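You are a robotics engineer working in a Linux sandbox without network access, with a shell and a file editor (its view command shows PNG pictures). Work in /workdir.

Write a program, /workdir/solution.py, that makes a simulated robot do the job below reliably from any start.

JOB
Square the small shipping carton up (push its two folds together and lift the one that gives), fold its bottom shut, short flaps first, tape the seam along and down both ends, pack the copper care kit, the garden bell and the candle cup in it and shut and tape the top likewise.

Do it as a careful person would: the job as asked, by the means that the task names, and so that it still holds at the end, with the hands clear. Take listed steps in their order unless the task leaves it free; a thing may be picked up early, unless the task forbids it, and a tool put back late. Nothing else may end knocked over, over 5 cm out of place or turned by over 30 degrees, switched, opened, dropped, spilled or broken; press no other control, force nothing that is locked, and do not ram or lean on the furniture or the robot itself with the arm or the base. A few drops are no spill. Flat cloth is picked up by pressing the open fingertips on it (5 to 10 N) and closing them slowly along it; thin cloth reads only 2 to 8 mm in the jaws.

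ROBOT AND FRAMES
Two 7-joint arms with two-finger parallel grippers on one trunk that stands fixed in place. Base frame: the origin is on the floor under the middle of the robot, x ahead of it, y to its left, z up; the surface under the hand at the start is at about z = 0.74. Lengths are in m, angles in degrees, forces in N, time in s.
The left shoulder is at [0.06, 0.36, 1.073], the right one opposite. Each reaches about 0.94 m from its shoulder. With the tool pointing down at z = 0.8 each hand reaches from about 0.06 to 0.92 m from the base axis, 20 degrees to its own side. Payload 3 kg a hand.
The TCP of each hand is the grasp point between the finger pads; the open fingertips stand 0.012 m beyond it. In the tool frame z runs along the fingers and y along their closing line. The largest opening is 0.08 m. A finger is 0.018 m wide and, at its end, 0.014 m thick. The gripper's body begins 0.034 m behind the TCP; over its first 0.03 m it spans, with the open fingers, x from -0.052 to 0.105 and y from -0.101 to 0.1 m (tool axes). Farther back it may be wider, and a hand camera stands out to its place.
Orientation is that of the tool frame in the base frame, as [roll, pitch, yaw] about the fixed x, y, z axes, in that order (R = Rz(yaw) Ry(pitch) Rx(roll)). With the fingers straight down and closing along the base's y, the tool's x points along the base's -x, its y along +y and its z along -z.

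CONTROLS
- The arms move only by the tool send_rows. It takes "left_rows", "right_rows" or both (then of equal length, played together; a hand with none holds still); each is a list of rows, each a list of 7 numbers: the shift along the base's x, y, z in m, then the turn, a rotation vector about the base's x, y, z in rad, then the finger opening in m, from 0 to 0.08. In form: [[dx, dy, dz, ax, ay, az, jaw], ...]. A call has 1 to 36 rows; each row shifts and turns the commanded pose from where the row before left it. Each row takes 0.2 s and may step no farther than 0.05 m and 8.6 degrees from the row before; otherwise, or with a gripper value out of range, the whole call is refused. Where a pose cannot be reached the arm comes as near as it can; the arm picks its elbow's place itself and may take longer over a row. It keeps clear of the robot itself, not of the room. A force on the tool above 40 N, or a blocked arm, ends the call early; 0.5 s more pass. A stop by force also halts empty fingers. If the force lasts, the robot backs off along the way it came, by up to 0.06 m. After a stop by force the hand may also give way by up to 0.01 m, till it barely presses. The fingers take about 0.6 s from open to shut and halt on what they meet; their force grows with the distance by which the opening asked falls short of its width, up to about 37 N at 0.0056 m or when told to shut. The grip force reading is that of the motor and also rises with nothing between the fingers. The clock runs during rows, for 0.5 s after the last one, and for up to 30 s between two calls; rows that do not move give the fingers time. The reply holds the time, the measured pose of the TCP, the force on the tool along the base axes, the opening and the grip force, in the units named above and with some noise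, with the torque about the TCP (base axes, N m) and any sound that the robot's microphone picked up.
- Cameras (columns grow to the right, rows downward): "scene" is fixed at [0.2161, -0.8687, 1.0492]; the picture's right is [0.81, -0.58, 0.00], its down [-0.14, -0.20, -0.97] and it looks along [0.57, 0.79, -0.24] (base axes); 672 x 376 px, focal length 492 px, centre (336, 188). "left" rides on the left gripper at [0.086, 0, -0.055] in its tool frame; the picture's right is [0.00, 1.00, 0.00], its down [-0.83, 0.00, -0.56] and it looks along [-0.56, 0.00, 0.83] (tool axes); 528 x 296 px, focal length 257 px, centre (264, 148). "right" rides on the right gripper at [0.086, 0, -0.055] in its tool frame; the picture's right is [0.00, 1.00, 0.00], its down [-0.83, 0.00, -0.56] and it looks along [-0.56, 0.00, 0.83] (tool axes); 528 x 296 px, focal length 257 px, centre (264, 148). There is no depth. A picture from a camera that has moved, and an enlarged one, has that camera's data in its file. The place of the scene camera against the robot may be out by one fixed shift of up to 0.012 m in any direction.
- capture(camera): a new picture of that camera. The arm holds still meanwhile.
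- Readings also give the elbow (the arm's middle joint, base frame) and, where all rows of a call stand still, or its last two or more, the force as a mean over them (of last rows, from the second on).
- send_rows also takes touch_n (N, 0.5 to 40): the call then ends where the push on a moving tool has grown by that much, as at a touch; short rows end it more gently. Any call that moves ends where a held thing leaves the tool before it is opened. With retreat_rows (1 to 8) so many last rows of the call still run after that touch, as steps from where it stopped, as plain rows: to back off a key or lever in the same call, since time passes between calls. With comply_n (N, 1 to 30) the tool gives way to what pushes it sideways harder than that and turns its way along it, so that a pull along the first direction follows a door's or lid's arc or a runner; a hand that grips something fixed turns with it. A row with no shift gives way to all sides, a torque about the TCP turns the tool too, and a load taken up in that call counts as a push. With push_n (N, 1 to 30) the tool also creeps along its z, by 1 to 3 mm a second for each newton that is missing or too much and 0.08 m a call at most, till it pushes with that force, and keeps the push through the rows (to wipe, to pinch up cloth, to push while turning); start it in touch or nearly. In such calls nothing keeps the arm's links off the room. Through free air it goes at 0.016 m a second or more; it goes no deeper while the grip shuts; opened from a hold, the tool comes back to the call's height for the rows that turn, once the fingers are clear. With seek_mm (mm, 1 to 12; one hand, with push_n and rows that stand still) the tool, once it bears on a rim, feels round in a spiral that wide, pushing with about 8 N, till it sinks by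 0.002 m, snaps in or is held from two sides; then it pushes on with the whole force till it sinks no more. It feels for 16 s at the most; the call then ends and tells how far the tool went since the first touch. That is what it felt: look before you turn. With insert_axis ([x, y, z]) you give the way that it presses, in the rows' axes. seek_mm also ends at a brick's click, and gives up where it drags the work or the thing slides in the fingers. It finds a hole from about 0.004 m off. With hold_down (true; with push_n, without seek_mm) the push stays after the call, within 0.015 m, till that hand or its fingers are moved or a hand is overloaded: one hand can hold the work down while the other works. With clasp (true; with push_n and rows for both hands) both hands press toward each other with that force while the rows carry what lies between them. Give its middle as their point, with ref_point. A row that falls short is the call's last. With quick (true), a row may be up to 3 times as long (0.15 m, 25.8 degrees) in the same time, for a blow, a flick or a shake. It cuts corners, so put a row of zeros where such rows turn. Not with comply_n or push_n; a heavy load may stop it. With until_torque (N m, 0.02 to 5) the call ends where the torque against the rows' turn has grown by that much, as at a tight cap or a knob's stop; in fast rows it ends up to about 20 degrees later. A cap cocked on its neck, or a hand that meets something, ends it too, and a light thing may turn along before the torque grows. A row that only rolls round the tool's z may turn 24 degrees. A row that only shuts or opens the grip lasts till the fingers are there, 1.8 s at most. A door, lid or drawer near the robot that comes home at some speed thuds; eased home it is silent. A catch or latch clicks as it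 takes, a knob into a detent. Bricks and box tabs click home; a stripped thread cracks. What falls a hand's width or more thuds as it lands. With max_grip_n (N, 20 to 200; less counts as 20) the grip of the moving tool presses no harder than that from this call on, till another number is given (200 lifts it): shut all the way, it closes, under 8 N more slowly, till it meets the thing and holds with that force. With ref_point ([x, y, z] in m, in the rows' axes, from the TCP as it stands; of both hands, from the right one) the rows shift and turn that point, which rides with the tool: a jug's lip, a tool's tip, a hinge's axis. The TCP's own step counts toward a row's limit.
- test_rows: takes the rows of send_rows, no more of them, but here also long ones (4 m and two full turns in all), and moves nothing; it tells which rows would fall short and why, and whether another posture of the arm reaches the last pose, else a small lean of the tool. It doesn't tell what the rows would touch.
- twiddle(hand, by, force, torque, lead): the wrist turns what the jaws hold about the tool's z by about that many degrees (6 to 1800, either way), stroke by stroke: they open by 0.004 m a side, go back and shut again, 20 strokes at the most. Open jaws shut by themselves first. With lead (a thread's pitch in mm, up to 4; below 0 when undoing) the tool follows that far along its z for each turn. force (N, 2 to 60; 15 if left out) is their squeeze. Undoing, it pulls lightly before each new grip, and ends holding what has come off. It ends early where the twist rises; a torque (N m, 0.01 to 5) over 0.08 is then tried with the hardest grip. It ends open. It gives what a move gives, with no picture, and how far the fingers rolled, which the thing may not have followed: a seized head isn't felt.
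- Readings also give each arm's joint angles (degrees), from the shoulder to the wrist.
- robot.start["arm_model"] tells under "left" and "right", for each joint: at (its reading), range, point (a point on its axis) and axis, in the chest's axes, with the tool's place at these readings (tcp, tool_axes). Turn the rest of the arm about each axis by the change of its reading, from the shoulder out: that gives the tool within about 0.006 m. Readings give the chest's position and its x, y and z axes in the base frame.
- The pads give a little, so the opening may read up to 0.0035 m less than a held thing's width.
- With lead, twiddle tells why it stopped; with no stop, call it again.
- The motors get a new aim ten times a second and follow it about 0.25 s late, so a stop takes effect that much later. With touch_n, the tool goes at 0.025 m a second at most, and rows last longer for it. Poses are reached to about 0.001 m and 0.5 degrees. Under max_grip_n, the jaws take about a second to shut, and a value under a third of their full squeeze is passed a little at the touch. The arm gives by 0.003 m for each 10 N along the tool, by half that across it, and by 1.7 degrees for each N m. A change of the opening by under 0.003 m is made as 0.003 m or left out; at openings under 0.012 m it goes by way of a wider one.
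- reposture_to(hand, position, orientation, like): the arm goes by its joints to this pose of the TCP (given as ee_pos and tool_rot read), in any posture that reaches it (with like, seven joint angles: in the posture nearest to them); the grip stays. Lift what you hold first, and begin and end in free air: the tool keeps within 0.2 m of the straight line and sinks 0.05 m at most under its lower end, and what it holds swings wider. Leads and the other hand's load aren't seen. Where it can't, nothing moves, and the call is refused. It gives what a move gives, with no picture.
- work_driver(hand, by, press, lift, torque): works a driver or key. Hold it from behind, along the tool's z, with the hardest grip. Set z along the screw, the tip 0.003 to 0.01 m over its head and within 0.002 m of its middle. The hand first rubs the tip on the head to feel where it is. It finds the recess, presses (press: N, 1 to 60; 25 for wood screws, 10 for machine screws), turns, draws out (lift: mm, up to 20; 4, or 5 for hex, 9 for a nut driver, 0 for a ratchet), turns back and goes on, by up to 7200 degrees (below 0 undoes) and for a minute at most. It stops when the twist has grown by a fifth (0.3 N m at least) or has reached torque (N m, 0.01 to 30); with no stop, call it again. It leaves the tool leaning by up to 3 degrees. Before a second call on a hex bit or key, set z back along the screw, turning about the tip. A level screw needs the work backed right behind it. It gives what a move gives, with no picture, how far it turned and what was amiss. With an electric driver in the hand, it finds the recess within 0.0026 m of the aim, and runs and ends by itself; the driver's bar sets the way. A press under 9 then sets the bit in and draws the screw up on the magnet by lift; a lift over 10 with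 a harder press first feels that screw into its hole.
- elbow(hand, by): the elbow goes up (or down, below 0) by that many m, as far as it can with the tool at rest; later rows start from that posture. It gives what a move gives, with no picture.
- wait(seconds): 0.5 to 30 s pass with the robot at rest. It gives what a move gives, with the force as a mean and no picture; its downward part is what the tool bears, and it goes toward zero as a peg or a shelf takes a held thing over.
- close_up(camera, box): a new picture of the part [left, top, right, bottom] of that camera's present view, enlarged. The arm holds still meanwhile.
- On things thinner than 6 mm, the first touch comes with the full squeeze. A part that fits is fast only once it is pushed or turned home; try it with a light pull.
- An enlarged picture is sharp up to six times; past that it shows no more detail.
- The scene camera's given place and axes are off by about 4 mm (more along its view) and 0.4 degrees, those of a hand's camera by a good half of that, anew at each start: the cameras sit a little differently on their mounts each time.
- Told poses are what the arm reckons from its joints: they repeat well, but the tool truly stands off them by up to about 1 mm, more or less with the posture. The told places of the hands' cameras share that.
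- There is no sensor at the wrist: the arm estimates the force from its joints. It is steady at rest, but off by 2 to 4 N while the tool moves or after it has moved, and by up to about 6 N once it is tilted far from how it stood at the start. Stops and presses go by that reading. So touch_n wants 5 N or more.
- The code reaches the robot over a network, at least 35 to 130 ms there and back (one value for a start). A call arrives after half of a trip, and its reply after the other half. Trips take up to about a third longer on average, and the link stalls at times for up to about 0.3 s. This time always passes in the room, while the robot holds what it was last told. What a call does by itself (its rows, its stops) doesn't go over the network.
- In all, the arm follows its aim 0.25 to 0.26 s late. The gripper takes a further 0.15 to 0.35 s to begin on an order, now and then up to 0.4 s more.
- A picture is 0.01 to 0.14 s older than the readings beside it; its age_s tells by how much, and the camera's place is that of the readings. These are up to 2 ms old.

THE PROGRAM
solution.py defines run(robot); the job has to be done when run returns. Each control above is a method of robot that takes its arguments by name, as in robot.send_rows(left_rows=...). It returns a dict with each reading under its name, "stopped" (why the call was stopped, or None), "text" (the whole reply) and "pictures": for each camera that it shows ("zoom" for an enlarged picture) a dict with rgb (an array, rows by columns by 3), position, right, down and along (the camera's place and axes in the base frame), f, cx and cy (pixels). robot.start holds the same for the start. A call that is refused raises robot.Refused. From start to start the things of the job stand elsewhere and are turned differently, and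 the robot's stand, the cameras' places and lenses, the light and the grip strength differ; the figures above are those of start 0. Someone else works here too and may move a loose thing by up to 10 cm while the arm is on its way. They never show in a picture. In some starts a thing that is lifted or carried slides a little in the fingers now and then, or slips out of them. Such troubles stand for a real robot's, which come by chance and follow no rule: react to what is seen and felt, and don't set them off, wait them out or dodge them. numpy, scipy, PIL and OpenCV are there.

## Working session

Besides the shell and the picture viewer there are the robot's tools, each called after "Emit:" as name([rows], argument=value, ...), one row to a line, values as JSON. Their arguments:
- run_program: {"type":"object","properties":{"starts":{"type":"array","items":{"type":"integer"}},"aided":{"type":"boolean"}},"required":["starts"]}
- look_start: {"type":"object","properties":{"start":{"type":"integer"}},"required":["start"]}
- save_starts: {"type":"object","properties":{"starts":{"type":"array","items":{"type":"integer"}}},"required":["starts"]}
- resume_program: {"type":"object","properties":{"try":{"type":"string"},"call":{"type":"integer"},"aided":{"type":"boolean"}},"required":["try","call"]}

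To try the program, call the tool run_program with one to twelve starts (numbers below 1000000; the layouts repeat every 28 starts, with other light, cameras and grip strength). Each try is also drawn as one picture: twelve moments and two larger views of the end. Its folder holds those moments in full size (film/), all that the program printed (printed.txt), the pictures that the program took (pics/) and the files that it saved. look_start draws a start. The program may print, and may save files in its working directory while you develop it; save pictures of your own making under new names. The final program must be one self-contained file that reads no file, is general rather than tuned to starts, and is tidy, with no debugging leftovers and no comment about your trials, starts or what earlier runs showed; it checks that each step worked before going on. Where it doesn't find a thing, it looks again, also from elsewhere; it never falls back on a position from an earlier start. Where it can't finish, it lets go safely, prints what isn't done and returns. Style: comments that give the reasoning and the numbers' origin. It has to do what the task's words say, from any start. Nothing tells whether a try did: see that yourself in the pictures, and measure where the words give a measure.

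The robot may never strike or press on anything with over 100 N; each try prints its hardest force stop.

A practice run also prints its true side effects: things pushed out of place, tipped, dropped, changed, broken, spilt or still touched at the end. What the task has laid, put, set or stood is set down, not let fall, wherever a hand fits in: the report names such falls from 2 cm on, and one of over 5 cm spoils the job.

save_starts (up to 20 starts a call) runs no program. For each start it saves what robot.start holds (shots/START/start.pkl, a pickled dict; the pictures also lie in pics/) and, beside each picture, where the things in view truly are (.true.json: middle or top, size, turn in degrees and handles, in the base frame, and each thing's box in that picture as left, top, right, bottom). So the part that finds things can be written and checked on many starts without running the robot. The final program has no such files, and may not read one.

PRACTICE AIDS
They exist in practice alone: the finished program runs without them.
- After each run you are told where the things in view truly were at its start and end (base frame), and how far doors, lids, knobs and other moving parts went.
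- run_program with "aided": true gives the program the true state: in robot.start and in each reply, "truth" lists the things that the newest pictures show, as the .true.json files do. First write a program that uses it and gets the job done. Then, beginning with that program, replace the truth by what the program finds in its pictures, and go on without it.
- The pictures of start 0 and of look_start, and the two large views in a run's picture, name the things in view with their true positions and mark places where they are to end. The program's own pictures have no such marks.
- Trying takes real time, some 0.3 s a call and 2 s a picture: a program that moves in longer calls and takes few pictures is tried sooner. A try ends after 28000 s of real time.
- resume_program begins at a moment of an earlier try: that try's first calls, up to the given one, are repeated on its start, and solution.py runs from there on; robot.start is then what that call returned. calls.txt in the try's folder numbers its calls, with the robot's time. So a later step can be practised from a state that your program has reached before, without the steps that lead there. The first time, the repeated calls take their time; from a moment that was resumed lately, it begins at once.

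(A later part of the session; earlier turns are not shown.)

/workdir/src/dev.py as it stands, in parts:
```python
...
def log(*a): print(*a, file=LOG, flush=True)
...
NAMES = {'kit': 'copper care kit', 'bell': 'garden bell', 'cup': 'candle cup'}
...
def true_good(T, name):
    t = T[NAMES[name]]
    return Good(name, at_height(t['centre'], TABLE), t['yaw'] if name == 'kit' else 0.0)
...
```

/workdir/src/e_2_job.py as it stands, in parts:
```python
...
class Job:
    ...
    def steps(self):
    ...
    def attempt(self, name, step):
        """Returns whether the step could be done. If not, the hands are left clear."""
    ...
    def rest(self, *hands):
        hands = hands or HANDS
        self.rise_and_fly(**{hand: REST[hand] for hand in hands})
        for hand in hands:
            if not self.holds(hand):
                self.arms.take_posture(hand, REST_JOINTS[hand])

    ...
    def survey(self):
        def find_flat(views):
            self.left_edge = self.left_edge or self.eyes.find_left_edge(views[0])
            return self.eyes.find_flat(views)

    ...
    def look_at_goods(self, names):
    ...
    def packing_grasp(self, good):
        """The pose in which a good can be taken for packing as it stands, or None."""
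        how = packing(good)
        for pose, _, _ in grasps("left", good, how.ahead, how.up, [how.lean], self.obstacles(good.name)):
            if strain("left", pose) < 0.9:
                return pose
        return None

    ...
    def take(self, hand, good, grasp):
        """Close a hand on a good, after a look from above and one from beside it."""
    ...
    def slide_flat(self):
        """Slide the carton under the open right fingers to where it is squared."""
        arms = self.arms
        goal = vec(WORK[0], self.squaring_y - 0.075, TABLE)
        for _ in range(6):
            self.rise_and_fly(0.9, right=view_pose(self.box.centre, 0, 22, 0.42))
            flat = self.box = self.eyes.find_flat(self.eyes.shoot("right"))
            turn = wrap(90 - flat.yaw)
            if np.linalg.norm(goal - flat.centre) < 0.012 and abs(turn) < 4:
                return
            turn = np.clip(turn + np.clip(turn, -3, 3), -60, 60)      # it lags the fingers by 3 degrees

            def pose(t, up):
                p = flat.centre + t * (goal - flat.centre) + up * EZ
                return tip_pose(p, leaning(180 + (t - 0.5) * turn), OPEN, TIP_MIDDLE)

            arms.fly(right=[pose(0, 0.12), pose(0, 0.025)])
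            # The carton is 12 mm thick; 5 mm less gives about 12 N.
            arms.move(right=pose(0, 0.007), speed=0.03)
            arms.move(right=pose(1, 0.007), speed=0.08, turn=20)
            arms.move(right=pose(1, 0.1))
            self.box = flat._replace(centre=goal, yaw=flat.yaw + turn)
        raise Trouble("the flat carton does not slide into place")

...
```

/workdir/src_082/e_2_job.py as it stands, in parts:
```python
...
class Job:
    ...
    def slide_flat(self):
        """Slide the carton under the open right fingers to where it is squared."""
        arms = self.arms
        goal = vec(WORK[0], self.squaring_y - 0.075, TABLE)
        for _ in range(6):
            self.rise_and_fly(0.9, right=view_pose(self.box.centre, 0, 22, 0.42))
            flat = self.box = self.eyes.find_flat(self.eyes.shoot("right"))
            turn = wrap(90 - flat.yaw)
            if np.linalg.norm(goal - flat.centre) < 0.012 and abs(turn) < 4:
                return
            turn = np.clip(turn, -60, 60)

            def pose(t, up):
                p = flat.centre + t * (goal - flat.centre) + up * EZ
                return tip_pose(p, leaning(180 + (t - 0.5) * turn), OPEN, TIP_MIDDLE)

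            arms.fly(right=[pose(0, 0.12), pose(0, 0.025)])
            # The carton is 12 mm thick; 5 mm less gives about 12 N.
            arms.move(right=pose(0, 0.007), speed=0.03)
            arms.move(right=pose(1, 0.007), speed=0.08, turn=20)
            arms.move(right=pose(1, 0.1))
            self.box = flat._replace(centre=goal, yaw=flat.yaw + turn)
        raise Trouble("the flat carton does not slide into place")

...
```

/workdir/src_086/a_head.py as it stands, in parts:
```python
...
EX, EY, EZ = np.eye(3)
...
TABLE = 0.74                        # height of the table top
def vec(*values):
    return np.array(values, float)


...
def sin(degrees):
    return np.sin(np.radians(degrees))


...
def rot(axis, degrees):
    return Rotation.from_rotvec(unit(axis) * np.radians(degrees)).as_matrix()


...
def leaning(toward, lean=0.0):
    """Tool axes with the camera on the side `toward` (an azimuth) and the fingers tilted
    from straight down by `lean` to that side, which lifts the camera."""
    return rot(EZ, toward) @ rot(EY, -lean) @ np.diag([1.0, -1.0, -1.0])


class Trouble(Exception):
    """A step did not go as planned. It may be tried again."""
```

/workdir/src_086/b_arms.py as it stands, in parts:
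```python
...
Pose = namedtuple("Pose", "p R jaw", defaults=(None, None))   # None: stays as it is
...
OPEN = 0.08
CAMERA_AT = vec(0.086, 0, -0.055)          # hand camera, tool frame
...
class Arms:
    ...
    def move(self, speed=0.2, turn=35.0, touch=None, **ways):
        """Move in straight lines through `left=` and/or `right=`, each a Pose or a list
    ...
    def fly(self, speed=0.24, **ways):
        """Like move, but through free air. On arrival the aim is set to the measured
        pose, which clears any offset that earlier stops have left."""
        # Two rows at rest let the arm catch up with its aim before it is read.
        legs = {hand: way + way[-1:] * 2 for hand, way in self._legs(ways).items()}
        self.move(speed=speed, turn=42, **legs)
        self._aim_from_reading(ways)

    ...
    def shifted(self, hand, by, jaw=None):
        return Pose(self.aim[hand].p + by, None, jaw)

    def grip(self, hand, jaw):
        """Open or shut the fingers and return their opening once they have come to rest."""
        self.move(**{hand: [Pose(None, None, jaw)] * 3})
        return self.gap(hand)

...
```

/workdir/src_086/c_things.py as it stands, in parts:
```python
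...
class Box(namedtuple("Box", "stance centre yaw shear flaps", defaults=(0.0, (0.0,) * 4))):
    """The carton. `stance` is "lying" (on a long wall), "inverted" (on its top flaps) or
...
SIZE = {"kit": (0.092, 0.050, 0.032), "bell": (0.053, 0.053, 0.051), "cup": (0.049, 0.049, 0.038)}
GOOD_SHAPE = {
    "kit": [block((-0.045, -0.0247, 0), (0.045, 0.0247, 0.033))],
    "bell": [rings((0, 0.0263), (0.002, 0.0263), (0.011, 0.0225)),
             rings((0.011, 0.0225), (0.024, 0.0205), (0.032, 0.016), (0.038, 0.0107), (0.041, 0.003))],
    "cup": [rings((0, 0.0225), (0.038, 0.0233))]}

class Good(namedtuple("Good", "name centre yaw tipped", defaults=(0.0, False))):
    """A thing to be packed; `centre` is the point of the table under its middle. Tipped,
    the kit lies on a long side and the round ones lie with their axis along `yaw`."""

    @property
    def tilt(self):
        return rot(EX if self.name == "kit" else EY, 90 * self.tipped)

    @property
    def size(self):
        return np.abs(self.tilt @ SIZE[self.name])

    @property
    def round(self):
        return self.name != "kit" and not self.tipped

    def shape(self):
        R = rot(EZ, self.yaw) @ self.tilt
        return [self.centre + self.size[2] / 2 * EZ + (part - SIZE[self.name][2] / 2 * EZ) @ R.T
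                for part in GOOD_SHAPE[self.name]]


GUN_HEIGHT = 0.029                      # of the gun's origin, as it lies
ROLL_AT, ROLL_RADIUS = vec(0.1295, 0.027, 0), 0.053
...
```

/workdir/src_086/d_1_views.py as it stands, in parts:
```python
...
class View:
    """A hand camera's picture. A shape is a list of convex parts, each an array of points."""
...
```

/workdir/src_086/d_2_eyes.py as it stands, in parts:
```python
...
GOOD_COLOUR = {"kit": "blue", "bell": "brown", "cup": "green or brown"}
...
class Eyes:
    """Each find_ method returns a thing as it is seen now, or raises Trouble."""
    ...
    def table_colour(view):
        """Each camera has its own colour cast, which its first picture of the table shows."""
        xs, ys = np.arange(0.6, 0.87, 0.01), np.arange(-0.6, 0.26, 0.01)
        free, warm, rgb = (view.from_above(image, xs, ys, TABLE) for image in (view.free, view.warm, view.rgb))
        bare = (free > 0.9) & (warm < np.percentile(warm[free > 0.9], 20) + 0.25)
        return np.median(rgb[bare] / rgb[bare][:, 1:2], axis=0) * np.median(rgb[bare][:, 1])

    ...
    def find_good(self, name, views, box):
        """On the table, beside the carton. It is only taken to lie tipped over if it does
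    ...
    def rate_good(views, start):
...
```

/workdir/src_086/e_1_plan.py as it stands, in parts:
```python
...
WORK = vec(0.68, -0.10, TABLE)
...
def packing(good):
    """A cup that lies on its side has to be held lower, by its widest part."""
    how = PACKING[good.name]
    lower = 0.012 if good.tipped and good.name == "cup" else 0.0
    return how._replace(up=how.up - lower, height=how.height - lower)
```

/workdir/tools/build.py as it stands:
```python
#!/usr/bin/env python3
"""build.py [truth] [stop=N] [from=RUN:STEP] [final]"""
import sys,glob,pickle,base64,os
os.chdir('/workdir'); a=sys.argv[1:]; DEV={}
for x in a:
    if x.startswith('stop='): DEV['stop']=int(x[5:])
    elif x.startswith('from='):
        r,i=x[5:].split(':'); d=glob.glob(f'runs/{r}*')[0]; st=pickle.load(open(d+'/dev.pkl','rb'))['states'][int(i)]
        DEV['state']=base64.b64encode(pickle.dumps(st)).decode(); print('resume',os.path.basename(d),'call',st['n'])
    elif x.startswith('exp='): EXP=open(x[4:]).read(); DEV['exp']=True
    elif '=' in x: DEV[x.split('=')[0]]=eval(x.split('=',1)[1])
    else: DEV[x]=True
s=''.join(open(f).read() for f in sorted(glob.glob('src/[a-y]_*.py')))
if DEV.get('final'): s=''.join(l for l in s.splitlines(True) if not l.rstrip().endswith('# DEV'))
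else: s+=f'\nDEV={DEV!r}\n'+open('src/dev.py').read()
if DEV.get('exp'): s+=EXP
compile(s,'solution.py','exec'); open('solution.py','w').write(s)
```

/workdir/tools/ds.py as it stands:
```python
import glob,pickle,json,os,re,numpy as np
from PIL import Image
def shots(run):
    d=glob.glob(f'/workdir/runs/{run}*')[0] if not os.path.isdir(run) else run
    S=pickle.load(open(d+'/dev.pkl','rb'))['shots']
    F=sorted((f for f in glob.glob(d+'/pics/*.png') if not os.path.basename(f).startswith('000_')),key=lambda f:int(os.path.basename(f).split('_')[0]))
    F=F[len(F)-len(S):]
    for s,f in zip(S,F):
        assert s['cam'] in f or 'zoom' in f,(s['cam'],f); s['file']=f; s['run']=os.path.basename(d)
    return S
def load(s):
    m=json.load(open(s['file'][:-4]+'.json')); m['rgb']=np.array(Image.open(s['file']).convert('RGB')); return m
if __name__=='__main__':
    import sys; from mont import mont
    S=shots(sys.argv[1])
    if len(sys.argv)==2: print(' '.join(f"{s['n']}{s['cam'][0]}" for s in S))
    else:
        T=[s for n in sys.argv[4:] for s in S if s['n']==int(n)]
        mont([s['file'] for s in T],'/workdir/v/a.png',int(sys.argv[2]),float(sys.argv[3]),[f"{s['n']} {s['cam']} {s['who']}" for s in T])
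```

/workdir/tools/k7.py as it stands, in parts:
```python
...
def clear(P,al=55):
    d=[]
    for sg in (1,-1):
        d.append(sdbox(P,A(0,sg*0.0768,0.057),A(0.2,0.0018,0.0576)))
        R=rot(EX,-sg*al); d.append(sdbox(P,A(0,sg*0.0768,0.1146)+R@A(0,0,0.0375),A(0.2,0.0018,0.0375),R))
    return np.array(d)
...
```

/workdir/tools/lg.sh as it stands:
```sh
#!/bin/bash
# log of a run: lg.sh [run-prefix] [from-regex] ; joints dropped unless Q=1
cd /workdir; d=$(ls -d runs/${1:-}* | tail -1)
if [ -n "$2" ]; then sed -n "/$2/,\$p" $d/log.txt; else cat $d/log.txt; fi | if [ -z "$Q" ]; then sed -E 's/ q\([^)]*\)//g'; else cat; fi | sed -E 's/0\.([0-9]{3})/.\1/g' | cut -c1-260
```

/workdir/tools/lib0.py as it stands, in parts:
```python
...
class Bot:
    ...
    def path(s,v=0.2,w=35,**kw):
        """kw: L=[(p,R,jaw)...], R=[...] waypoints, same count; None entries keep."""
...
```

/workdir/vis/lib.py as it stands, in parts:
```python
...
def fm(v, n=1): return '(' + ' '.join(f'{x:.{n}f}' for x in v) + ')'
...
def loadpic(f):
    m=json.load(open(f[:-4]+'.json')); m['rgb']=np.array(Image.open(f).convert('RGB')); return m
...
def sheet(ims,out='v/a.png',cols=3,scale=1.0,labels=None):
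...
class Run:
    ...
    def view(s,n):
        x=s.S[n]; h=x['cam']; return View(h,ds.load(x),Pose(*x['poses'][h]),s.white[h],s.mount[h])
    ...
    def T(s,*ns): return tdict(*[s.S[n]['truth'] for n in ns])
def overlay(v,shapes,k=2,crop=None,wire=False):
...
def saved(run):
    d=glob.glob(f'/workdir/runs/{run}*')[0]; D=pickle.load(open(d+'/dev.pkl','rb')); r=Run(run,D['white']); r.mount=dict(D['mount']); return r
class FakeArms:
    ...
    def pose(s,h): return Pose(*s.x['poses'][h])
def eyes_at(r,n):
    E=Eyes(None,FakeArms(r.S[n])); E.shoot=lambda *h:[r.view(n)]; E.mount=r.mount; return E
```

```bash
cd /workdir; cat > vis/t27.py <<'E'
exec(open('/workdir/vis/lib.py').read())
for d in sorted(glob.glob(f'runs/{sys.argv[1]}*')):
    out=[]; white=None
    for f in sorted(glob.glob(d+'/pics/*_right.png'))[1:]:
        m=loadpic(f); al=vec(*m['along'])
        R=np.column_stack([-0.83*vec(*m['down'])-0.56*al, vec(*m['right']), -0.56*vec(*m['down'])+0.83*al]); pose=Pose(vec(*m['position'])-R@CAMERA_AT,R,OPEN)
        if white is None: white=Eyes.table_colour(View('right',m,pose,1.0,np.zeros(6)))
        if abs(pose.p[2]-1.057)<0.004 and abs(al[1])<0.02 and int(os.path.basename(f)[:3])<170:
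            b=Eyes(None,None).find_flat([View('right',m,pose,white,np.zeros(6))]); out.append(f'{fm(b.centre[:2]*1000,0)} {b.yaw:.1f}')
    print(d[5:],*out)
E
python3 vis/t27.py 086
```

```text
086_start113 (718 -262) 85.8 (688 -180) 87.1
086_start115 (747 -283) 115.9 (681 -188) 88.3
086_start116 (740 -200) 90.0 (683 -177) 89.7
086_start120 (711 -220) 106.1 (684 -190) 92.2
086_start127 (686 -241) 67.0 (681 -192) 87.7
086_start129 (638 -264) 82.4 (679 -189) 91.7
086_start131 (692 -151) 89.9 (682 -131) 90.0
086_start133 (710 -117) 103.1 (684 -108) 91.9
086_start134 (728 -191) 96.2 (682 -79) 87.0
086_start137 (693 -235) 47.5 (684 -195) 72.0 (682 -189) 76.7 (684 -188) 79.6 (682 -187) 81.1 (684 -186) 85.0 (684 -186) 85.6 (684 -185) 86.8
086_start138 (721 -338) 89.8 (681 -186) 90.5
086_start139 (690 -209) 105.6 (681 -131) 96.9 (680 -125) 90.6
```

```bash
cd /workdir; python3 - <<'E'
p='src/e_2_job.py'; s=open(p).read()
def rep(a,b):
    global s
    assert s.count(a)==1,a
    s=s.replace(a,b)
rep("            turn = np.clip(turn + np.clip(turn, -3, 3), -60, 60)      # it lags the fingers by 3 degrees\n","            turn = np.clip(turn, -60, 60)\n")
rep('''            def pose(t, up):
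                p = flat.centre + t * (goal - flat.centre) + up * EZ
''','''            def pose(t, up):
                # The carton only turns with the fingers while it slides, hence the detour.
                p = flat.centre + t * (goal - flat.centre) + 0.04 * sin(180 * t) * EY + up * EZ
''')
rep("arms.move(right=pose(1, 0.007), speed=0.08, turn=20)","arms.move(right=[pose(0.5, 0.007), pose(1, 0.007)], speed=0.08, turn=20)")
open(p,'w').write(s)
E
cat > ex/t9.py <<'E'
def experiment(job, spy):
    spy.step='0 x'; job.survey(); spy.step='1 x'; job.attempt('park', job.park_goods); spy.step='2 x'; job.slide_flat()
E
python3 tools/build.py T exp=ex/t9.py
```

```text
(no output)
```

Emit:
run_program(starts=[137,61,66], aided=true)

```text
start 137: the program ran to its end; ended at 79 s after 52 calls; force stops 0; side effects: none; picture: runs/090_start137/film.png
truly, at the start (base frame, m): copper care kit middle [0.639, 0.102, 0.756], turned 114.0 degrees; small shipping carton inside top [0.708, -0.151, 0.818], turned -132.0 degrees; garden bell middle [0.794, 0.042, 0.765], turned -24.0 degrees; candle cup middle [0.778, 0.179, 0.759], turned 85.0 degrees; small shipping carton back wall middle [0.643, -0.295, 0.751], turned to 178.0 degrees (shut 90.0, open 0.0); small shipping carton back bottom flap middle [0.574, -0.231, 0.751], turned to 0.0 degrees (shut 90.0, open 0.0); small shipping carton right bottom flap middle [0.553, -0.26, 0.744], turned to -0.0 degrees (shut 90.0, open 0.0); small shipping carton back top flap middle [0.713, -0.358, 0.751], turned to 0.0 degrees (shut 90.0, open 0.0); small shipping carton front bottom flap middle [0.675, -0.121, 0.742], turned to 0.0 degrees (shut 90.0, open 0.0); small shipping carton left wall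 middle [0.768, -0.158, 0.748], turned to 2.0 degrees (shut 90.0, open 0.0); small shipping carton left bottom flap middle [0.702, -0.097, 0.748], turned to 0.0 degrees (shut 90.0, open 0.0); small shipping carton front top flap middle [0.814, -0.247, 0.742], turned to 0.0 degrees (shut 90.0, open 0.0); small shipping carton left top flap middle [0.835, -0.219, 0.748], turned to 0.0 degrees (shut 90.0, open 0.0); red tape gun middle [0.817, -0.563, 0.769], turned -7.0 degrees
truly, at the end (base frame, m): small shipping carton middle [0.682, -0.112, 0.742], turned -90.0 degrees; copper care kit middle [0.599, 0.216, 0.756], turned 90.0 degrees; small shipping carton inside top [0.633, -0.112, 0.818], turned -90.0 degrees; garden bell middle [0.779, 0.286, 0.765], turned -54.0 degrees; candle cup middle [0.778, 0.179, 0.759], turned 85.0 degrees; small shipping carton back bottom flap middle [0.589, -0.262, 0.751], turned to 0.0 degrees (shut 90.0, open 0.0); small shipping carton front bottom flap middle [0.588, -0.112, 0.742], turned to 0.1 degrees (shut 90.0, open 0.0); small shipping carton left bottom flap middle [0.592, -0.077, 0.748], turned to 0.0 degrees (shut 90.0, open 0.0); small shipping carton back wall middle [0.682, -0.262, 0.751], turned to 178.0 degrees (shut 90.0, open 0.0); small shipping carton left wall middle [0.682, -0.077, 0.748], turned to 2.0 degrees (shut 90.0, open 0.0); small shipping carton back top flap middle [0.776, -0.262, 0.751], turned to 0.0 degrees (shut 90.0, open 0.0); small shipping carton front top flap middle [0.776, -0.112, 0.742], turned to 0.1 degrees (shut 90.0, open 0.0); small shipping carton left top flap middle [0.772, -0.077, 0.748], turned to 0.0 degrees (shut 90.0, open 0.0)
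truly, parts that move: small shipping carton back wall turns from 90 (shut) to 0 (open) degrees: 178 at the start, 178 to 178 on the way, 178 at the end; small shipping carton back bottom flap turns from 90 (shut) to 0 (open) degrees: 0 at the start, 0 to 0 on the way, 0 at the end; small shipping carton right bottom flap turns from 90 (shut) to 0 (open) degrees: -0 at the start, -0 to -0 on the way, -0 at the end; small shipping carton back top flap turns from 90 (shut) to 0 (open) degrees: 0 at the start, 0 to 0 on the way, 0 at the end; small shipping carton front bottom flap turns from 90 (shut) to 0 (open) degrees: 0 at the start, 0 to 0.1 on the way, 0.1 at the end; small shipping carton left wall turns from 90 (shut) to 0 (open) degrees: 2 at the start, 2 to 2 on the way, 2 at the end; small shipping carton left bottom flap turns from 90 (shut) to 0 (open) degrees: 0 at the start, 0 to 0 on the way, 0 at the end; small shipping carton front top flap turns from 90 (shut) to 0 (open) degrees: 0 at the start, 0 to 0.1 on the way, 0.1 at the end
ok 16 calls 52

start 61: the program ran to its end; ended at 92 s after 57 calls; force stops 0; side effects: none; picture: runs/090_start61/film.png
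truly, at the start (base frame, m): small shipping carton middle [0.702, -0.107, 0.742], turned -67.0 degrees; copper care kit middle [0.73, 0.305, 0.756], turned -64.0 degrees; small shipping carton inside top [0.657, -0.126, 0.818], turned -67.0 degrees; garden bell middle [0.745, 0.08, 0.765], turned 8.0 degrees; candle cup middle [0.614, 0.137, 0.759], turned 120.0 degrees; small shipping carton front bottom flap middle [0.616, -0.143, 0.742], turned to 0.0 degrees (shut 90.0, open 0.0); small shipping carton left bottom flap middle [0.606, -0.109, 0.748], turned to 0.0 degrees (shut 90.0, open 0.0); small shipping carton back bottom flap middle [0.674, -0.281, 0.751], turned to 0.0 degrees (shut 90.0, open 0.0); small shipping carton left wall middle [0.689, -0.074, 0.748], turned to 2.0 degrees (shut 90.0, open 0.0); small shipping carton back wall middle [0.761, -0.245, 0.751], turned to 178.0 degrees (shut 90.0, open 0.0); small shipping carton left top flap middle [0.772, -0.039, 0.748], turned to 0.0 degrees (shut 90.0, open 0.0); small shipping carton front top flap middle [0.789, -0.07, 0.742], turned to 0.0 degrees (shut 90.0, open 0.0); small shipping carton back top flap middle [0.847, -0.208, 0.751], turned to 0.0 degrees (shut 90.0, open 0.0)
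truly, at the end (base frame, m): small shipping carton middle [0.681, -0.075, 0.742], turned -89.0 degrees; copper care kit middle [0.73, 0.305, 0.756], turned -64.0 degrees; small shipping carton inside top [0.631, -0.076, 0.818], turned -89.0 degrees; garden bell middle [0.598, 0.241, 0.765], turned 8.0 degrees; candle cup middle [0.601, 0.346, 0.759], turned 120.0 degrees; small shipping carton back bottom flap middle [0.589, -0.226, 0.751], turned to 0.0 degrees (shut 90.0, open 0.0); small shipping carton front bottom flap middle [0.587, -0.076, 0.742], turned to 0.1 degrees (shut 90.0, open 0.0); small shipping carton left bottom flap middle [0.591, -0.041, 0.748], turned to 0.0 degrees (shut 90.0, open 0.0); small shipping carton back wall middle [0.683, -0.225, 0.751], turned to 178.0 degrees (shut 90.0, open 0.0); small shipping carton left wall middle [0.681, -0.04, 0.748], turned to 2.0 degrees (shut 90.0, open 0.0); small shipping carton back top flap middle [0.777, -0.224, 0.751], turned to 0.0 degrees (shut 90.0, open 0.0); small shipping carton front top flap middle [0.775, -0.074, 0.742], turned to 0.1 degrees (shut 90.0, open 0.0); small shipping carton left top flap middle [0.771, -0.039, 0.748], turned to 0.0 degrees (shut 90.0, open 0.0)
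truly, parts that move: small shipping carton front bottom flap turns from 90 (shut) to 0 (open) degrees: 0 at the start, 0 to 0.1 on the way, 0.1 at the end; small shipping carton left bottom flap turns from 90 (shut) to 0 (open) degrees: 0 at the start, 0 to 0 on the way, 0 at the end; small shipping carton back bottom flap turns from 90 (shut) to 0 (open) degrees: 0 at the start, 0 to 0 on the way, 0 at the end; small shipping carton left wall turns from 90 (shut) to 0 (open) degrees: 2 at the start, 2 to 2 on the way, 2 at the end; small shipping carton back wall turns from 90 (shut) to 0 (open) degrees: 178 at the start, 178 to 178 on the way, 178 at the end; small shipping carton left top flap turns from 90 (shut) to 0 (open) degrees: 0 at the start, 0 to 0 on the way, 0 at the end; small shipping carton front top flap turns from 90 (shut) to 0 (open) degrees: 0 at the start, 0 to 0.1 on the way, 0.1 at the end; small shipping carton back top flap turns from 90 (shut) to 0 (open) degrees: 0 at the start, 0 to 0 on the way, 0 at the end
ok 16 calls 57

start 66: the program ran to its end; ended at 90 s after 59 calls; force stops 0; side effects: none; picture: runs/090_start66/film.png
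truly, at the start (base frame, m): small shipping carton middle [0.702, -0.207, 0.742], turned -99.0 degrees; copper care kit middle [0.6, 0.014, 0.756], turned 36.0 degrees; small shipping carton inside top [0.653, -0.199, 0.818], turned -99.0 degrees; garden bell middle [0.704, -0.023, 0.765], turned 57.0 degrees; candle cup middle [0.632, 0.205, 0.759], turned 98.0 degrees; small shipping carton back bottom flap middle [0.585, -0.34, 0.751], turned to 0.0 degrees (shut 90.0, open 0.0); small shipping carton right bottom flap middle [0.583, -0.375, 0.744], turned to -0.0 degrees (shut 90.0, open 0.0); small shipping carton back wall middle [0.678, -0.355, 0.751], turned to 178.0 degrees (shut 90.0, open 0.0); small shipping carton front bottom flap middle [0.609, -0.192, 0.742], turned to 0.0 degrees (shut 90.0, open 0.0); small shipping carton left bottom flap middle [0.619, -0.158, 0.748], turned to 0.0 degrees (shut 90.0, open 0.0); small shipping carton left wall middle [0.707, -0.172, 0.748], turned to 2.0 degrees (shut 90.0, open 0.0); small shipping carton back top flap middle [0.77, -0.37, 0.751], turned to 0.0 degrees (shut 90.0, open 0.0); small shipping carton front top flap middle [0.794, -0.222, 0.742], turned to 0.0 degrees (shut 90.0, open 0.0); small shipping carton left top flap middle [0.796, -0.186, 0.748], turned to 0.0 degrees (shut 90.0, open 0.0); red tape gun middle [0.724, -0.606, 0.769], turned 10.0 degrees
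truly, at the end (base frame, m): small shipping carton middle [0.676, -0.119, 0.742], turned -87.0 degrees; copper care kit middle [0.6, 0.202, 0.756], turned 90.0 degrees; small shipping carton inside top [0.626, -0.122, 0.818], turned -87.0 degrees; garden bell middle [0.778, 0.195, 0.765], turned 57.0 degrees; candle cup middle [0.69, 0.269, 0.759], turned 128.0 degrees; small shipping carton back bottom flap middle [0.589, -0.274, 0.751], turned to 0.0 degrees (shut 90.0, open 0.0); small shipping carton front bottom flap middle [0.582, -0.124, 0.742], turned to 0.0 degrees (shut 90.0, open 0.0); small shipping carton left bottom flap middle [0.584, -0.089, 0.748], turned to 0.0 degrees (shut 90.0, open 0.0); small shipping carton back wall middle [0.683, -0.269, 0.751], turned to 178.0 degrees (shut 90.0, open 0.0); small shipping carton left wall middle [0.674, -0.084, 0.748], turned to 2.0 degrees (shut 90.0, open 0.0); small shipping carton right bottom flap middle [0.595, -0.309, 0.744], turned to -0.0 degrees (shut 90.0, open 0.0); small shipping carton back top flap middle [0.777, -0.265, 0.751], turned to 0.0 degrees (shut 90.0, open 0.0); small shipping carton front top flap middle [0.769, -0.115, 0.742], turned to 0.1 degrees (shut 90.0, open 0.0); small shipping carton left top flap middle [0.764, -0.08, 0.748], turned to 0.0 degrees (shut 90.0, open 0.0)
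truly, parts that move: small shipping carton back bottom flap turns from 90 (shut) to 0 (open) degrees: 0 at the start, 0 to 0 on the way, 0 at the end; small shipping carton right bottom flap turns from 90 (shut) to 0 (open) degrees: -0 at the start, -0 to -0 on the way, -0 at the end; small shipping carton back wall turns from 90 (shut) to 0 (open) degrees: 178 at the start, 178 to 178 on the way, 178 at the end; small shipping carton front bottom flap turns from 90 (shut) to 0 (open) degrees: 0 at the start, 0 to 0 on the way, 0 at the end; small shipping carton left bottom flap turns from 90 (shut) to 0 (open) degrees: 0 at the start, 0 to 0 on the way, 0 at the end; small shipping carton left wall turns from 90 (shut) to 0 (open) degrees: 2 at the start, 2 to 2 on the way, 2 at the end; small shipping carton back top flap turns from 90 (shut) to 0 (open) degrees: 0 at the start, 0 to 0 on the way, 0 at the end; small shipping carton front top flap turns from 90 (shut) to 0 (open) degrees: 0 at the start, 0 to 0.1 on the way, 0.1 at the end
ok 16 calls 59
```

```bash
cd /workdir; python3 vis/t27.py 090
```

```text
090_start137 (693 -235) 47.5 (686 -187) 82.7 (682 -182) 90.0
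090_start61 (730 -171) 112.8 (682 -146) 103.8 (681 -146) 94.0 (680 -145) 90.5
090_start66 (691 -279) 80.8 (680 -193) 92.8
```

```bash
cd /workdir; python3 - <<'E'
p='src/e_2_job.py'; s=open(p).read()
def rep(a,b):
    global s
    assert s.count(a)==1,a
    s=s.replace(a,b)
rep('''        how = packing(good)
        self.take("left", good, self.packing_grasp(good))
''','''        how, grasp = packing(good), self.packing_grasp(good)
        if grasp is None:
            raise Trouble(f"there is no room to take the {name}")
        self.take("left", good, grasp)
''')
open(p,'w').write(s)
E
cat > ex/t10.py <<'E'
def experiment(job, spy):
    A = job.arms; spy.step = '9 x'
    job.look_at_goods(SIZE)
    for name, place in (('cup', vec(0.78, 0.14, TABLE)), ('bell', vec(0.70, 0.25, TABLE))):
        g = job.goods[name]
        job.take('left', g, Pose(g.centre + 0.022 * EZ, leaning(0 if name == 'cup' else -90, 40), OPEN))
        A.move(left=A.shifted('left', 0.15 * EZ), speed=0.1)
        A.fly(left=Pose(place + 0.1 * EZ, leaning(-140 if name == 'cup' else 150, -25)))
        A.move(left=Pose(place + 0.066 * EZ), speed=0.05)
        A.grip('left', OPEN); job.held.clear(); job.rest('left')
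    g = job.goods['kit']
    job.take('left', g, Pose(g.centre + 0.022 * EZ, leaning(-90, 0), OPEN))
    A.move(left=A.shifted('left', 0.1 * EZ), speed=0.1)
    A.fly(left=Pose(vec(0.62, 0.22, TABLE + 0.085), rot(EY, -55) @ leaning(-90, 0)))
    A.grip('left', OPEN); job.held.clear(); job.rest('left')
    once = [1]; cb = job.confirm_box
    def confirm_box():
        if once and job.held: once.pop(); raise Trouble('injected fault')
        cb()
    job.confirm_box = confirm_box
    for i, (name, step) in list(enumerate(job.steps()))[9:15]:
        spy.step = f'{i} {name}'; log(f'== {i} {name} (call {spy.n})')
        if not job.attempt(name, step): raise RuntimeError('gave up')
E
python3 tools/build.py T from=085_start58:9 exp=ex/t10.py
```

```text
resume 085_start58 call 215
```

Emit:
resume_program(try="085_start58", call=215, aided=true)

```text
start 58: the program ran to its end; ended at 702 s after 168 calls; force stops 0; side effects: garden bell was let fall 5 cm into its place; candle cup was let fall 4 cm into its place; picture: runs/091_start58/film.png
truly, at the start (base frame, m): copper care kit middle [0.685, 0.122, 0.756], turned 26.0 degrees; small shipping carton inside top [0.69, -0.175, 0.818], turned -90.0 degrees; garden bell middle [0.784, 0.125, 0.765], turned -76.0 degrees; candle cup middle [0.805, 0.207, 0.759], turned 146.0 degrees; small shipping carton back bottom flap middle [0.646, -0.325, 0.751], turned to 0.0 degrees (shut 90.0, open 0.0); small shipping carton right bottom flap middle [0.65, -0.36, 0.744], turned to -0.0 degrees (shut 90.0, open 0.0); small shipping carton front bottom flap middle [0.646, -0.175, 0.742], turned to 0.0 degrees (shut 90.0, open 0.0); small shipping carton left bottom flap middle [0.65, -0.14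, 0.748], turned to 0.0 degrees (shut 90.0, open 0.0); small shipping carton back wall middle [0.74, -0.325, 0.751], turned to 178.0 degrees (shut 90.0, open 0.0); small shipping carton right wall middle [0.74, -0.36, 0.744], turned to 2.0 degrees (shut 90.0, open 0.0); small shipping carton left wall middle [0.74, -0.14, 0.748], turned to 2.0 degrees (shut 90.0, open 0.0); narrow gold wing middle [0.71, 0.815, 0.774], turned -90.0 degrees
truly, at the end (base frame, m): small shipping carton middle [0.68, -0.027, 0.797], turned -3.0 degrees; copper care kit middle [0.677, -0.11, 0.76], turned 88.0 degrees; small shipping carton inside top [0.676, -0.104, 0.748], turned -3.0 degrees; garden bell middle [0.685, 0.273, 0.759], turned -95.0 degrees; candle cup middle [0.77, 0.132, 0.764], turned -49.0 degrees; small shipping carton left top flap middle [0.567, -0.098, 0.887], turned to -0.1 degrees (shut 90.0, open 0.0); small shipping carton back top flap middle [0.676, -0.214, 0.872], turned to -60.8 degrees (shut 90.0, open 0.0); small shipping carton front top flap middle [0.681, 0.006, 0.873], turned to -59.1 degrees (shut 90.0, open 0.0); small shipping carton right top flap middle [0.791, -0.11, 0.887], turned to 0.1 degrees (shut 90.0, open 0.0); small shipping carton back wall middle [0.678, -0.181, 0.797], turned to 92.6 degrees (shut 90.0, open 0.0); small shipping carton left wall middle [0.567, -0.098, 0.797], turned to 87.4 degrees (shut 90.0, open 0.0)
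truly, parts that move: small shipping carton back bottom flap turns from 90 (shut) to 0 (open) degrees: 0 at the start, 0 to 90 on the way, 90 at the end; small shipping carton right bottom flap turns from 90 (shut) to 0 (open) degrees: -0 at the start, -0 to 91.1 on the way, 91 at the end; small shipping carton front bottom flap turns from 90 (shut) to 0 (open) degrees: 0 at the start, 0 to 90.3 on the way, 90.3 at the end; small shipping carton left bottom flap turns from 90 (shut) to 0 (open) degrees: 0 at the start, 0 to 91.8 on the way, 91.7 at the end; small shipping carton back wall turns from 90 (shut) to 0 (open) degrees: 178 at the start, 92.6 to 178 on the way, 92.6 at the end; small shipping carton right wall turns from 90 (shut) to 0 (open) degrees: 2 at the start, 2 to 87.4 on the way, 87.4 at the end; small shipping carton left wall turns from 90 (shut) to 0 (open) degrees: 2 at the start, 2 to 87.4 on the way, 87.4 at the end; small shipping carton left top flap turns from 90 (shut) to 0 (open) degrees: -0.1 at the start, -0.1 to -0.1 on the way, -0.1 at the end
Trying to pack the care kit: injected fault
Trying to pack the bell: the bell is not in sight
Trying to pack the bell: the bell is not in sight
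Trying to pack the bell: the bell is not in sight
Trying to pack the bell: the bell is not in sight
Trying to pack the bell: the bell is not in sight
Trying to pack the bell: the bell is not in sight
Trying to pack the bell: the bell is not in sight
Trying to pack the bell: the bell is not in sight
FAILED 10 pack the bell call 383 RuntimeError('gave up')
```

```bash
cd /workdir; tools/lg.sh 091 | grep -E "^!! [ri]|^==|find_good|is_in_box|short_flap_a" | sed -E 's/ T\([^)]*\)//g' | uniq | cut -c1-110 | head -60
```

```text
   > find_good kit (.5997 .2176) -90  met 0.98 err (-0.3 0.6) -0.1 tilt 0
   > find_good bell (.6915 .2583) -0  met 1.00 err (-0.5 1.3) -0.0 tilt 0
   > find_good cup (.8048 .2086) 0  met 0.96 err (-0.2 1.6) 0.0 tilt 0
   > find_good cup (.8045 .2082) 0  met 0.97 err (-0.5 1.2) 0.0 tilt 0
   > find_good bell (.6913 .2580) 0  met 0.99 err (-0.7 1.0) 0.0 tilt 0
   > find_good kit (.6001 .2167) 90  met 0.99 err (0.1 -0.3) 0.1 tilt 0
== 9 pack the care kit (call 251)
   > find_good kit (.6354 .2244) -89  met 1.00 err (-0.6 1.4) -0.4 tilt 0
   > find_good kit (.6356 .2237) 91  met 1.00 err (-0.4 0.7) -0.4 tilt 0
!! recover <run_path>.Trouble: injected fault
   > find_good kit (.6356 .2250) 91  met 0.98 err (-0.4 1.0) -0.3 tilt 0
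   > find_good kit (.6357 .2239) -89  met 0.98 err (-0.3 -0.1) -0.5 tilt 0
   > is_in_box True
== 10 pack the bell (call 289)
   > find_good TROUBLE the bell is not in sight met 0.50
   > find_good bell (.6915 .2642) 279 TIPPED met 0.72 err (6.5 -8.8) -80.8 tilt 107
   > find_good TROUBLE the bell is not in sight met 0.50
!! recover <run_path>.Trouble: the bell is not in sight
   > find_good TROUBLE the bell is not in sight met 0.50
   > find_good bell (.6904 .2634) 276 TIPPED met 0.79 err (5.4 -9.6) -84.1 tilt 107
   > find_good TROUBLE the bell is not in sight met 0.50
!! recover <run_path>.Trouble: the bell is not in sight
   > find_good TROUBLE the bell is not in sight met 0.50
   > find_good bell (.6911 .2640) 278 TIPPED met 0.79 err (6.1 -9.0) -81.8 tilt 107
   > find_good TROUBLE the bell is not in sight met 0.50
!! recover <run_path>.Trouble: the bell is not in sight
   > find_good TROUBLE the bell is not in sight met 0.50
   > find_good bell (.6906 .2638) 277 TIPPED met 0.82 err (5.6 -9.2) -83.0 tilt 107
   > find_good TROUBLE the bell is not in sight met 0.50
!! recover <run_path>.Trouble: the bell is not in sight
   > find_good TROUBLE the bell is not in sight met 0.50
   > find_good bell (.6915 .2638) 278 TIPPED met 0.76 err (6.5 -9.2) -81.8 tilt 107
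   > find_good TROUBLE the bell is not in sight met 0.50
!! recover <run_path>.Trouble: the bell is not in sight
   > find_good TROUBLE the bell is not in sight met 0.50
   > find_good bell (.6907 .2639) 275 TIPPED met 0.79 err (5.7 -9.1) -84.9 tilt 107
   > find_good TROUBLE the bell is not in sight met 0.50
!! recover <run_path>.Trouble: the bell is not in sight
   > find_good TROUBLE the bell is not in sight met 0.50
   > find_good bell (.6915 .2640) 278 TIPPED met 0.72 err (6.5 -9.0) -81.8 tilt 107
   > find_good TROUBLE the bell is not in sight met 0.50
!! recover <run_path>.Trouble: the bell is not in sight
   > find_good TROUBLE the bell is not in sight met 0.50
   > find_good bell (.6911 .2641) 277 TIPPED met 0.79 err (6.1 -8.9) -82.6 tilt 107
   > find_good TROUBLE the bell is not in sight met 0.50
!! recover <run_path>.Trouble: the bell is not in sight
```

```bash
cd /workdir; python3 - <<'E'
p='src/c_things.py'; s=open(p).read()
a=s.index('class Good(namedtuple'); b=s.index('GUN_HEIGHT = ')
s=s[:a].rstrip('\n')+'''
# Tipped over, the kit lies on a long side, the cup on its wall, the bell on rim and shoulder.
TIPPING = {"kit": rot(EX, 90), "bell": rot(EY, 107), "cup": rot(EY, 90)}


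class Good(namedtuple("Good", "name centre yaw tipped", defaults=(0.0, False))):
    """A thing to be packed; `centre` is the point of the table under its middle, and `yaw`
    the direction of the kit's long side or of a tipped round one's axis."""

    @property
    def tilt(self):
        return TIPPING[self.name] if self.tipped else np.eye(3)

    @property
    def size(self):
        return np.abs(self.tilt.round() @ SIZE[self.name])

    @property
    def round(self):
        return self.name != "kit" and not self.tipped

    def shape(self):
        R = rot(EZ, self.yaw) @ self.tilt
        parts = [(part - SIZE[self.name][2] / 2 * EZ) @ R.T for part in GOOD_SHAPE[self.name]]
        lowest = min(part[:, 2].min() for part in parts)
        return [self.centre + part - lowest * EZ for part in parts]


'''+s[b:]
open(p,'w').write(s)
E
cat > vis/t28.py <<'E'
exec(open('/workdir/vis/lib.py').read())
r=saved('091'); ims=[]; box=Box('upright',WORK,0.,-2.5,(0,0,-60,-60))
ns=[n for n,s in r.S.items() if n>289 and s['cam']=='left' and s['who'].startswith(('take','look_at_goods'))][:3]
for n in ns:
  for name in ('bell','cup'):
    v=r.view(n); E=eyes_at(r,n); T=r.T(n)
    try: g=E.find_good(name,[v],box); print(n,name,g,E.met,T.get(NAMES[name],{}).get('centre'))
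    except Trouble as e: print(n,e,E.met); g=true_good(r.T(*ns),name)._replace(tipped=True,yaw=T.get(NAMES[name],{'yaw':0})['yaw']); print('  ',E.rate_good([v],g))
    ims.append(overlay(v,{GOOD_COLOUR[name]:g.shape()},k=2,crop=(300,250)))
sheet(ims,cols=6,scale=0.8)
E
python3 vis/t28.py
```

```text
291 bell Good(name='bell', centre=array([0.684 , 0.2729, 0.74  ]), yaw=np.float64(164.6875881217414), tipped=True) 0.9285714285714286 [0.685, 0.273, 0.759]
291 cup Good(name='cup', centre=array([0.7694, 0.1334, 0.74  ]), yaw=np.float64(-1.4048850015032949e-11), tipped=False) 0.8461538461538461 [0.77, 0.132, 0.764]
293 bell Good(name='bell', centre=array([0.6854, 0.2736, 0.74  ]), yaw=np.float64(159.71820642111535), tipped=True) 0.9642857142857143 [0.685, 0.273, 0.759]
293 cup Good(name='cup', centre=array([0.7694, 0.1335, 0.74  ]), yaw=np.float64(-5.000188816008631e-10), tipped=False) 0.7586206896551724 [0.77, 0.132, 0.764]
295 the bell is not in sight 0.5
   (Good(name='bell', centre=array([0.6937, 0.2641, 0.74  ]), yaw=np.float64(-75.80145677794617), tipped=True), 0.27436706484580525)
295 the cup is not in sight 0.5
   (Good(name='cup', centre=array([0.77 , 0.132, 0.74 ]), yaw=np.float64(0.0), tipped=True), 0.0)
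```

View /workdir/v/a.png

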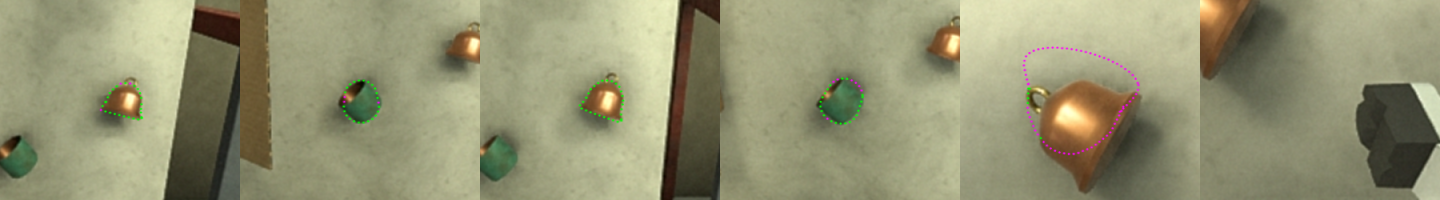

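```bash
cd /workdir && ls src && wc -l src/*.py && cat ex/t10.py && cat vis/t28.py
```

```text
a_head.py
b_arms.py
c_things.py
d_1_views.py
d_2_eyes.py
dev.py
e_1_plan.py
e_1b_roller.py
e_2_job.py
    81 src/a_head.py
   174 src/b_arms.py
   140 src/c_things.py
   195 src/d_1_views.py
   303 src/d_2_eyes.py
   140 src/dev.py
   132 src/e_1_plan.py
    79 src/e_1b_roller.py
   763 src/e_2_job.py
  2007 total
def experiment(job, spy):
    A = job.arms; spy.step = '9 x'
    job.look_at_goods(SIZE)
    for name, place in (('cup', vec(0.78, 0.14, TABLE)), ('bell', vec(0.70, 0.25, TABLE))):
        g = job.goods[name]
        job.take('left', g, Pose(g.centre + 0.022 * EZ, leaning(0 if name == 'cup' else -90, 40), OPEN))
        A.move(left=A.shifted('left', 0.15 * EZ), speed=0.1)
        A.fly(left=Pose(place + 0.1 * EZ, leaning(-140 if name == 'cup' else 150, -25)))
        A.move(left=Pose(place + 0.066 * EZ), speed=0.05)
        A.grip('left', OPEN); job.held.clear(); job.rest('left')
    g = job.goods['kit']
    job.take('left', g, Pose(g.centre + 0.022 * EZ, leaning(-90, 0), OPEN))
    A.move(left=A.shifted('left', 0.1 * EZ), speed=0.1)
    A.fly(left=Pose(vec(0.62, 0.22, TABLE + 0.085), rot(EY, -55) @ leaning(-90, 0)))
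    A.grip('left', OPEN); job.held.clear(); job.rest('left')
    once = [1]; cb = job.confirm_box
    def confirm_box():
        if once and job.held: once.pop(); raise Trouble('injected fault')
        cb()
    job.confirm_box = confirm_box
    for i, (name, step) in list(enumerate(job.steps()))[9:15]:
        spy.step = f'{i} {name}'; log(f'== {i} {name} (call {spy.n})')
        if not job.attempt(name, step): raise RuntimeError('gave up')
exec(open('/workdir/vis/lib.py').read())
r=saved('091'); ims=[]; box=Box('upright',WORK,0.,-2.5,(0,0,-60,-60))
ns=[n for n,s in r.S.items() if n>289 and s['cam']=='left' and s['who'].startswith(('take','look_at_goods'))][:3]
for n in ns:
  for name in ('bell','cup'):
    v=r.view(n); E=eyes_at(r,n); T=r.T(n)
    try: g=E.find_good(name,[v],box); print(n,name,g,E.met,T.get(NAMES[name],{}).get('centre'))
    except Trouble as e: print(n,e,E.met); g=true_good(r.T(*ns),name)._replace(tipped=True,yaw=T.get(NAMES[name],{'yaw':0})['yaw']); print('  ',E.rate_good([v],g))
    ims.append(overlay(v,{GOOD_COLOUR[name]:g.shape()},k=2,crop=(300,250)))
sheet(ims,cols=6,scale=0.8)
```

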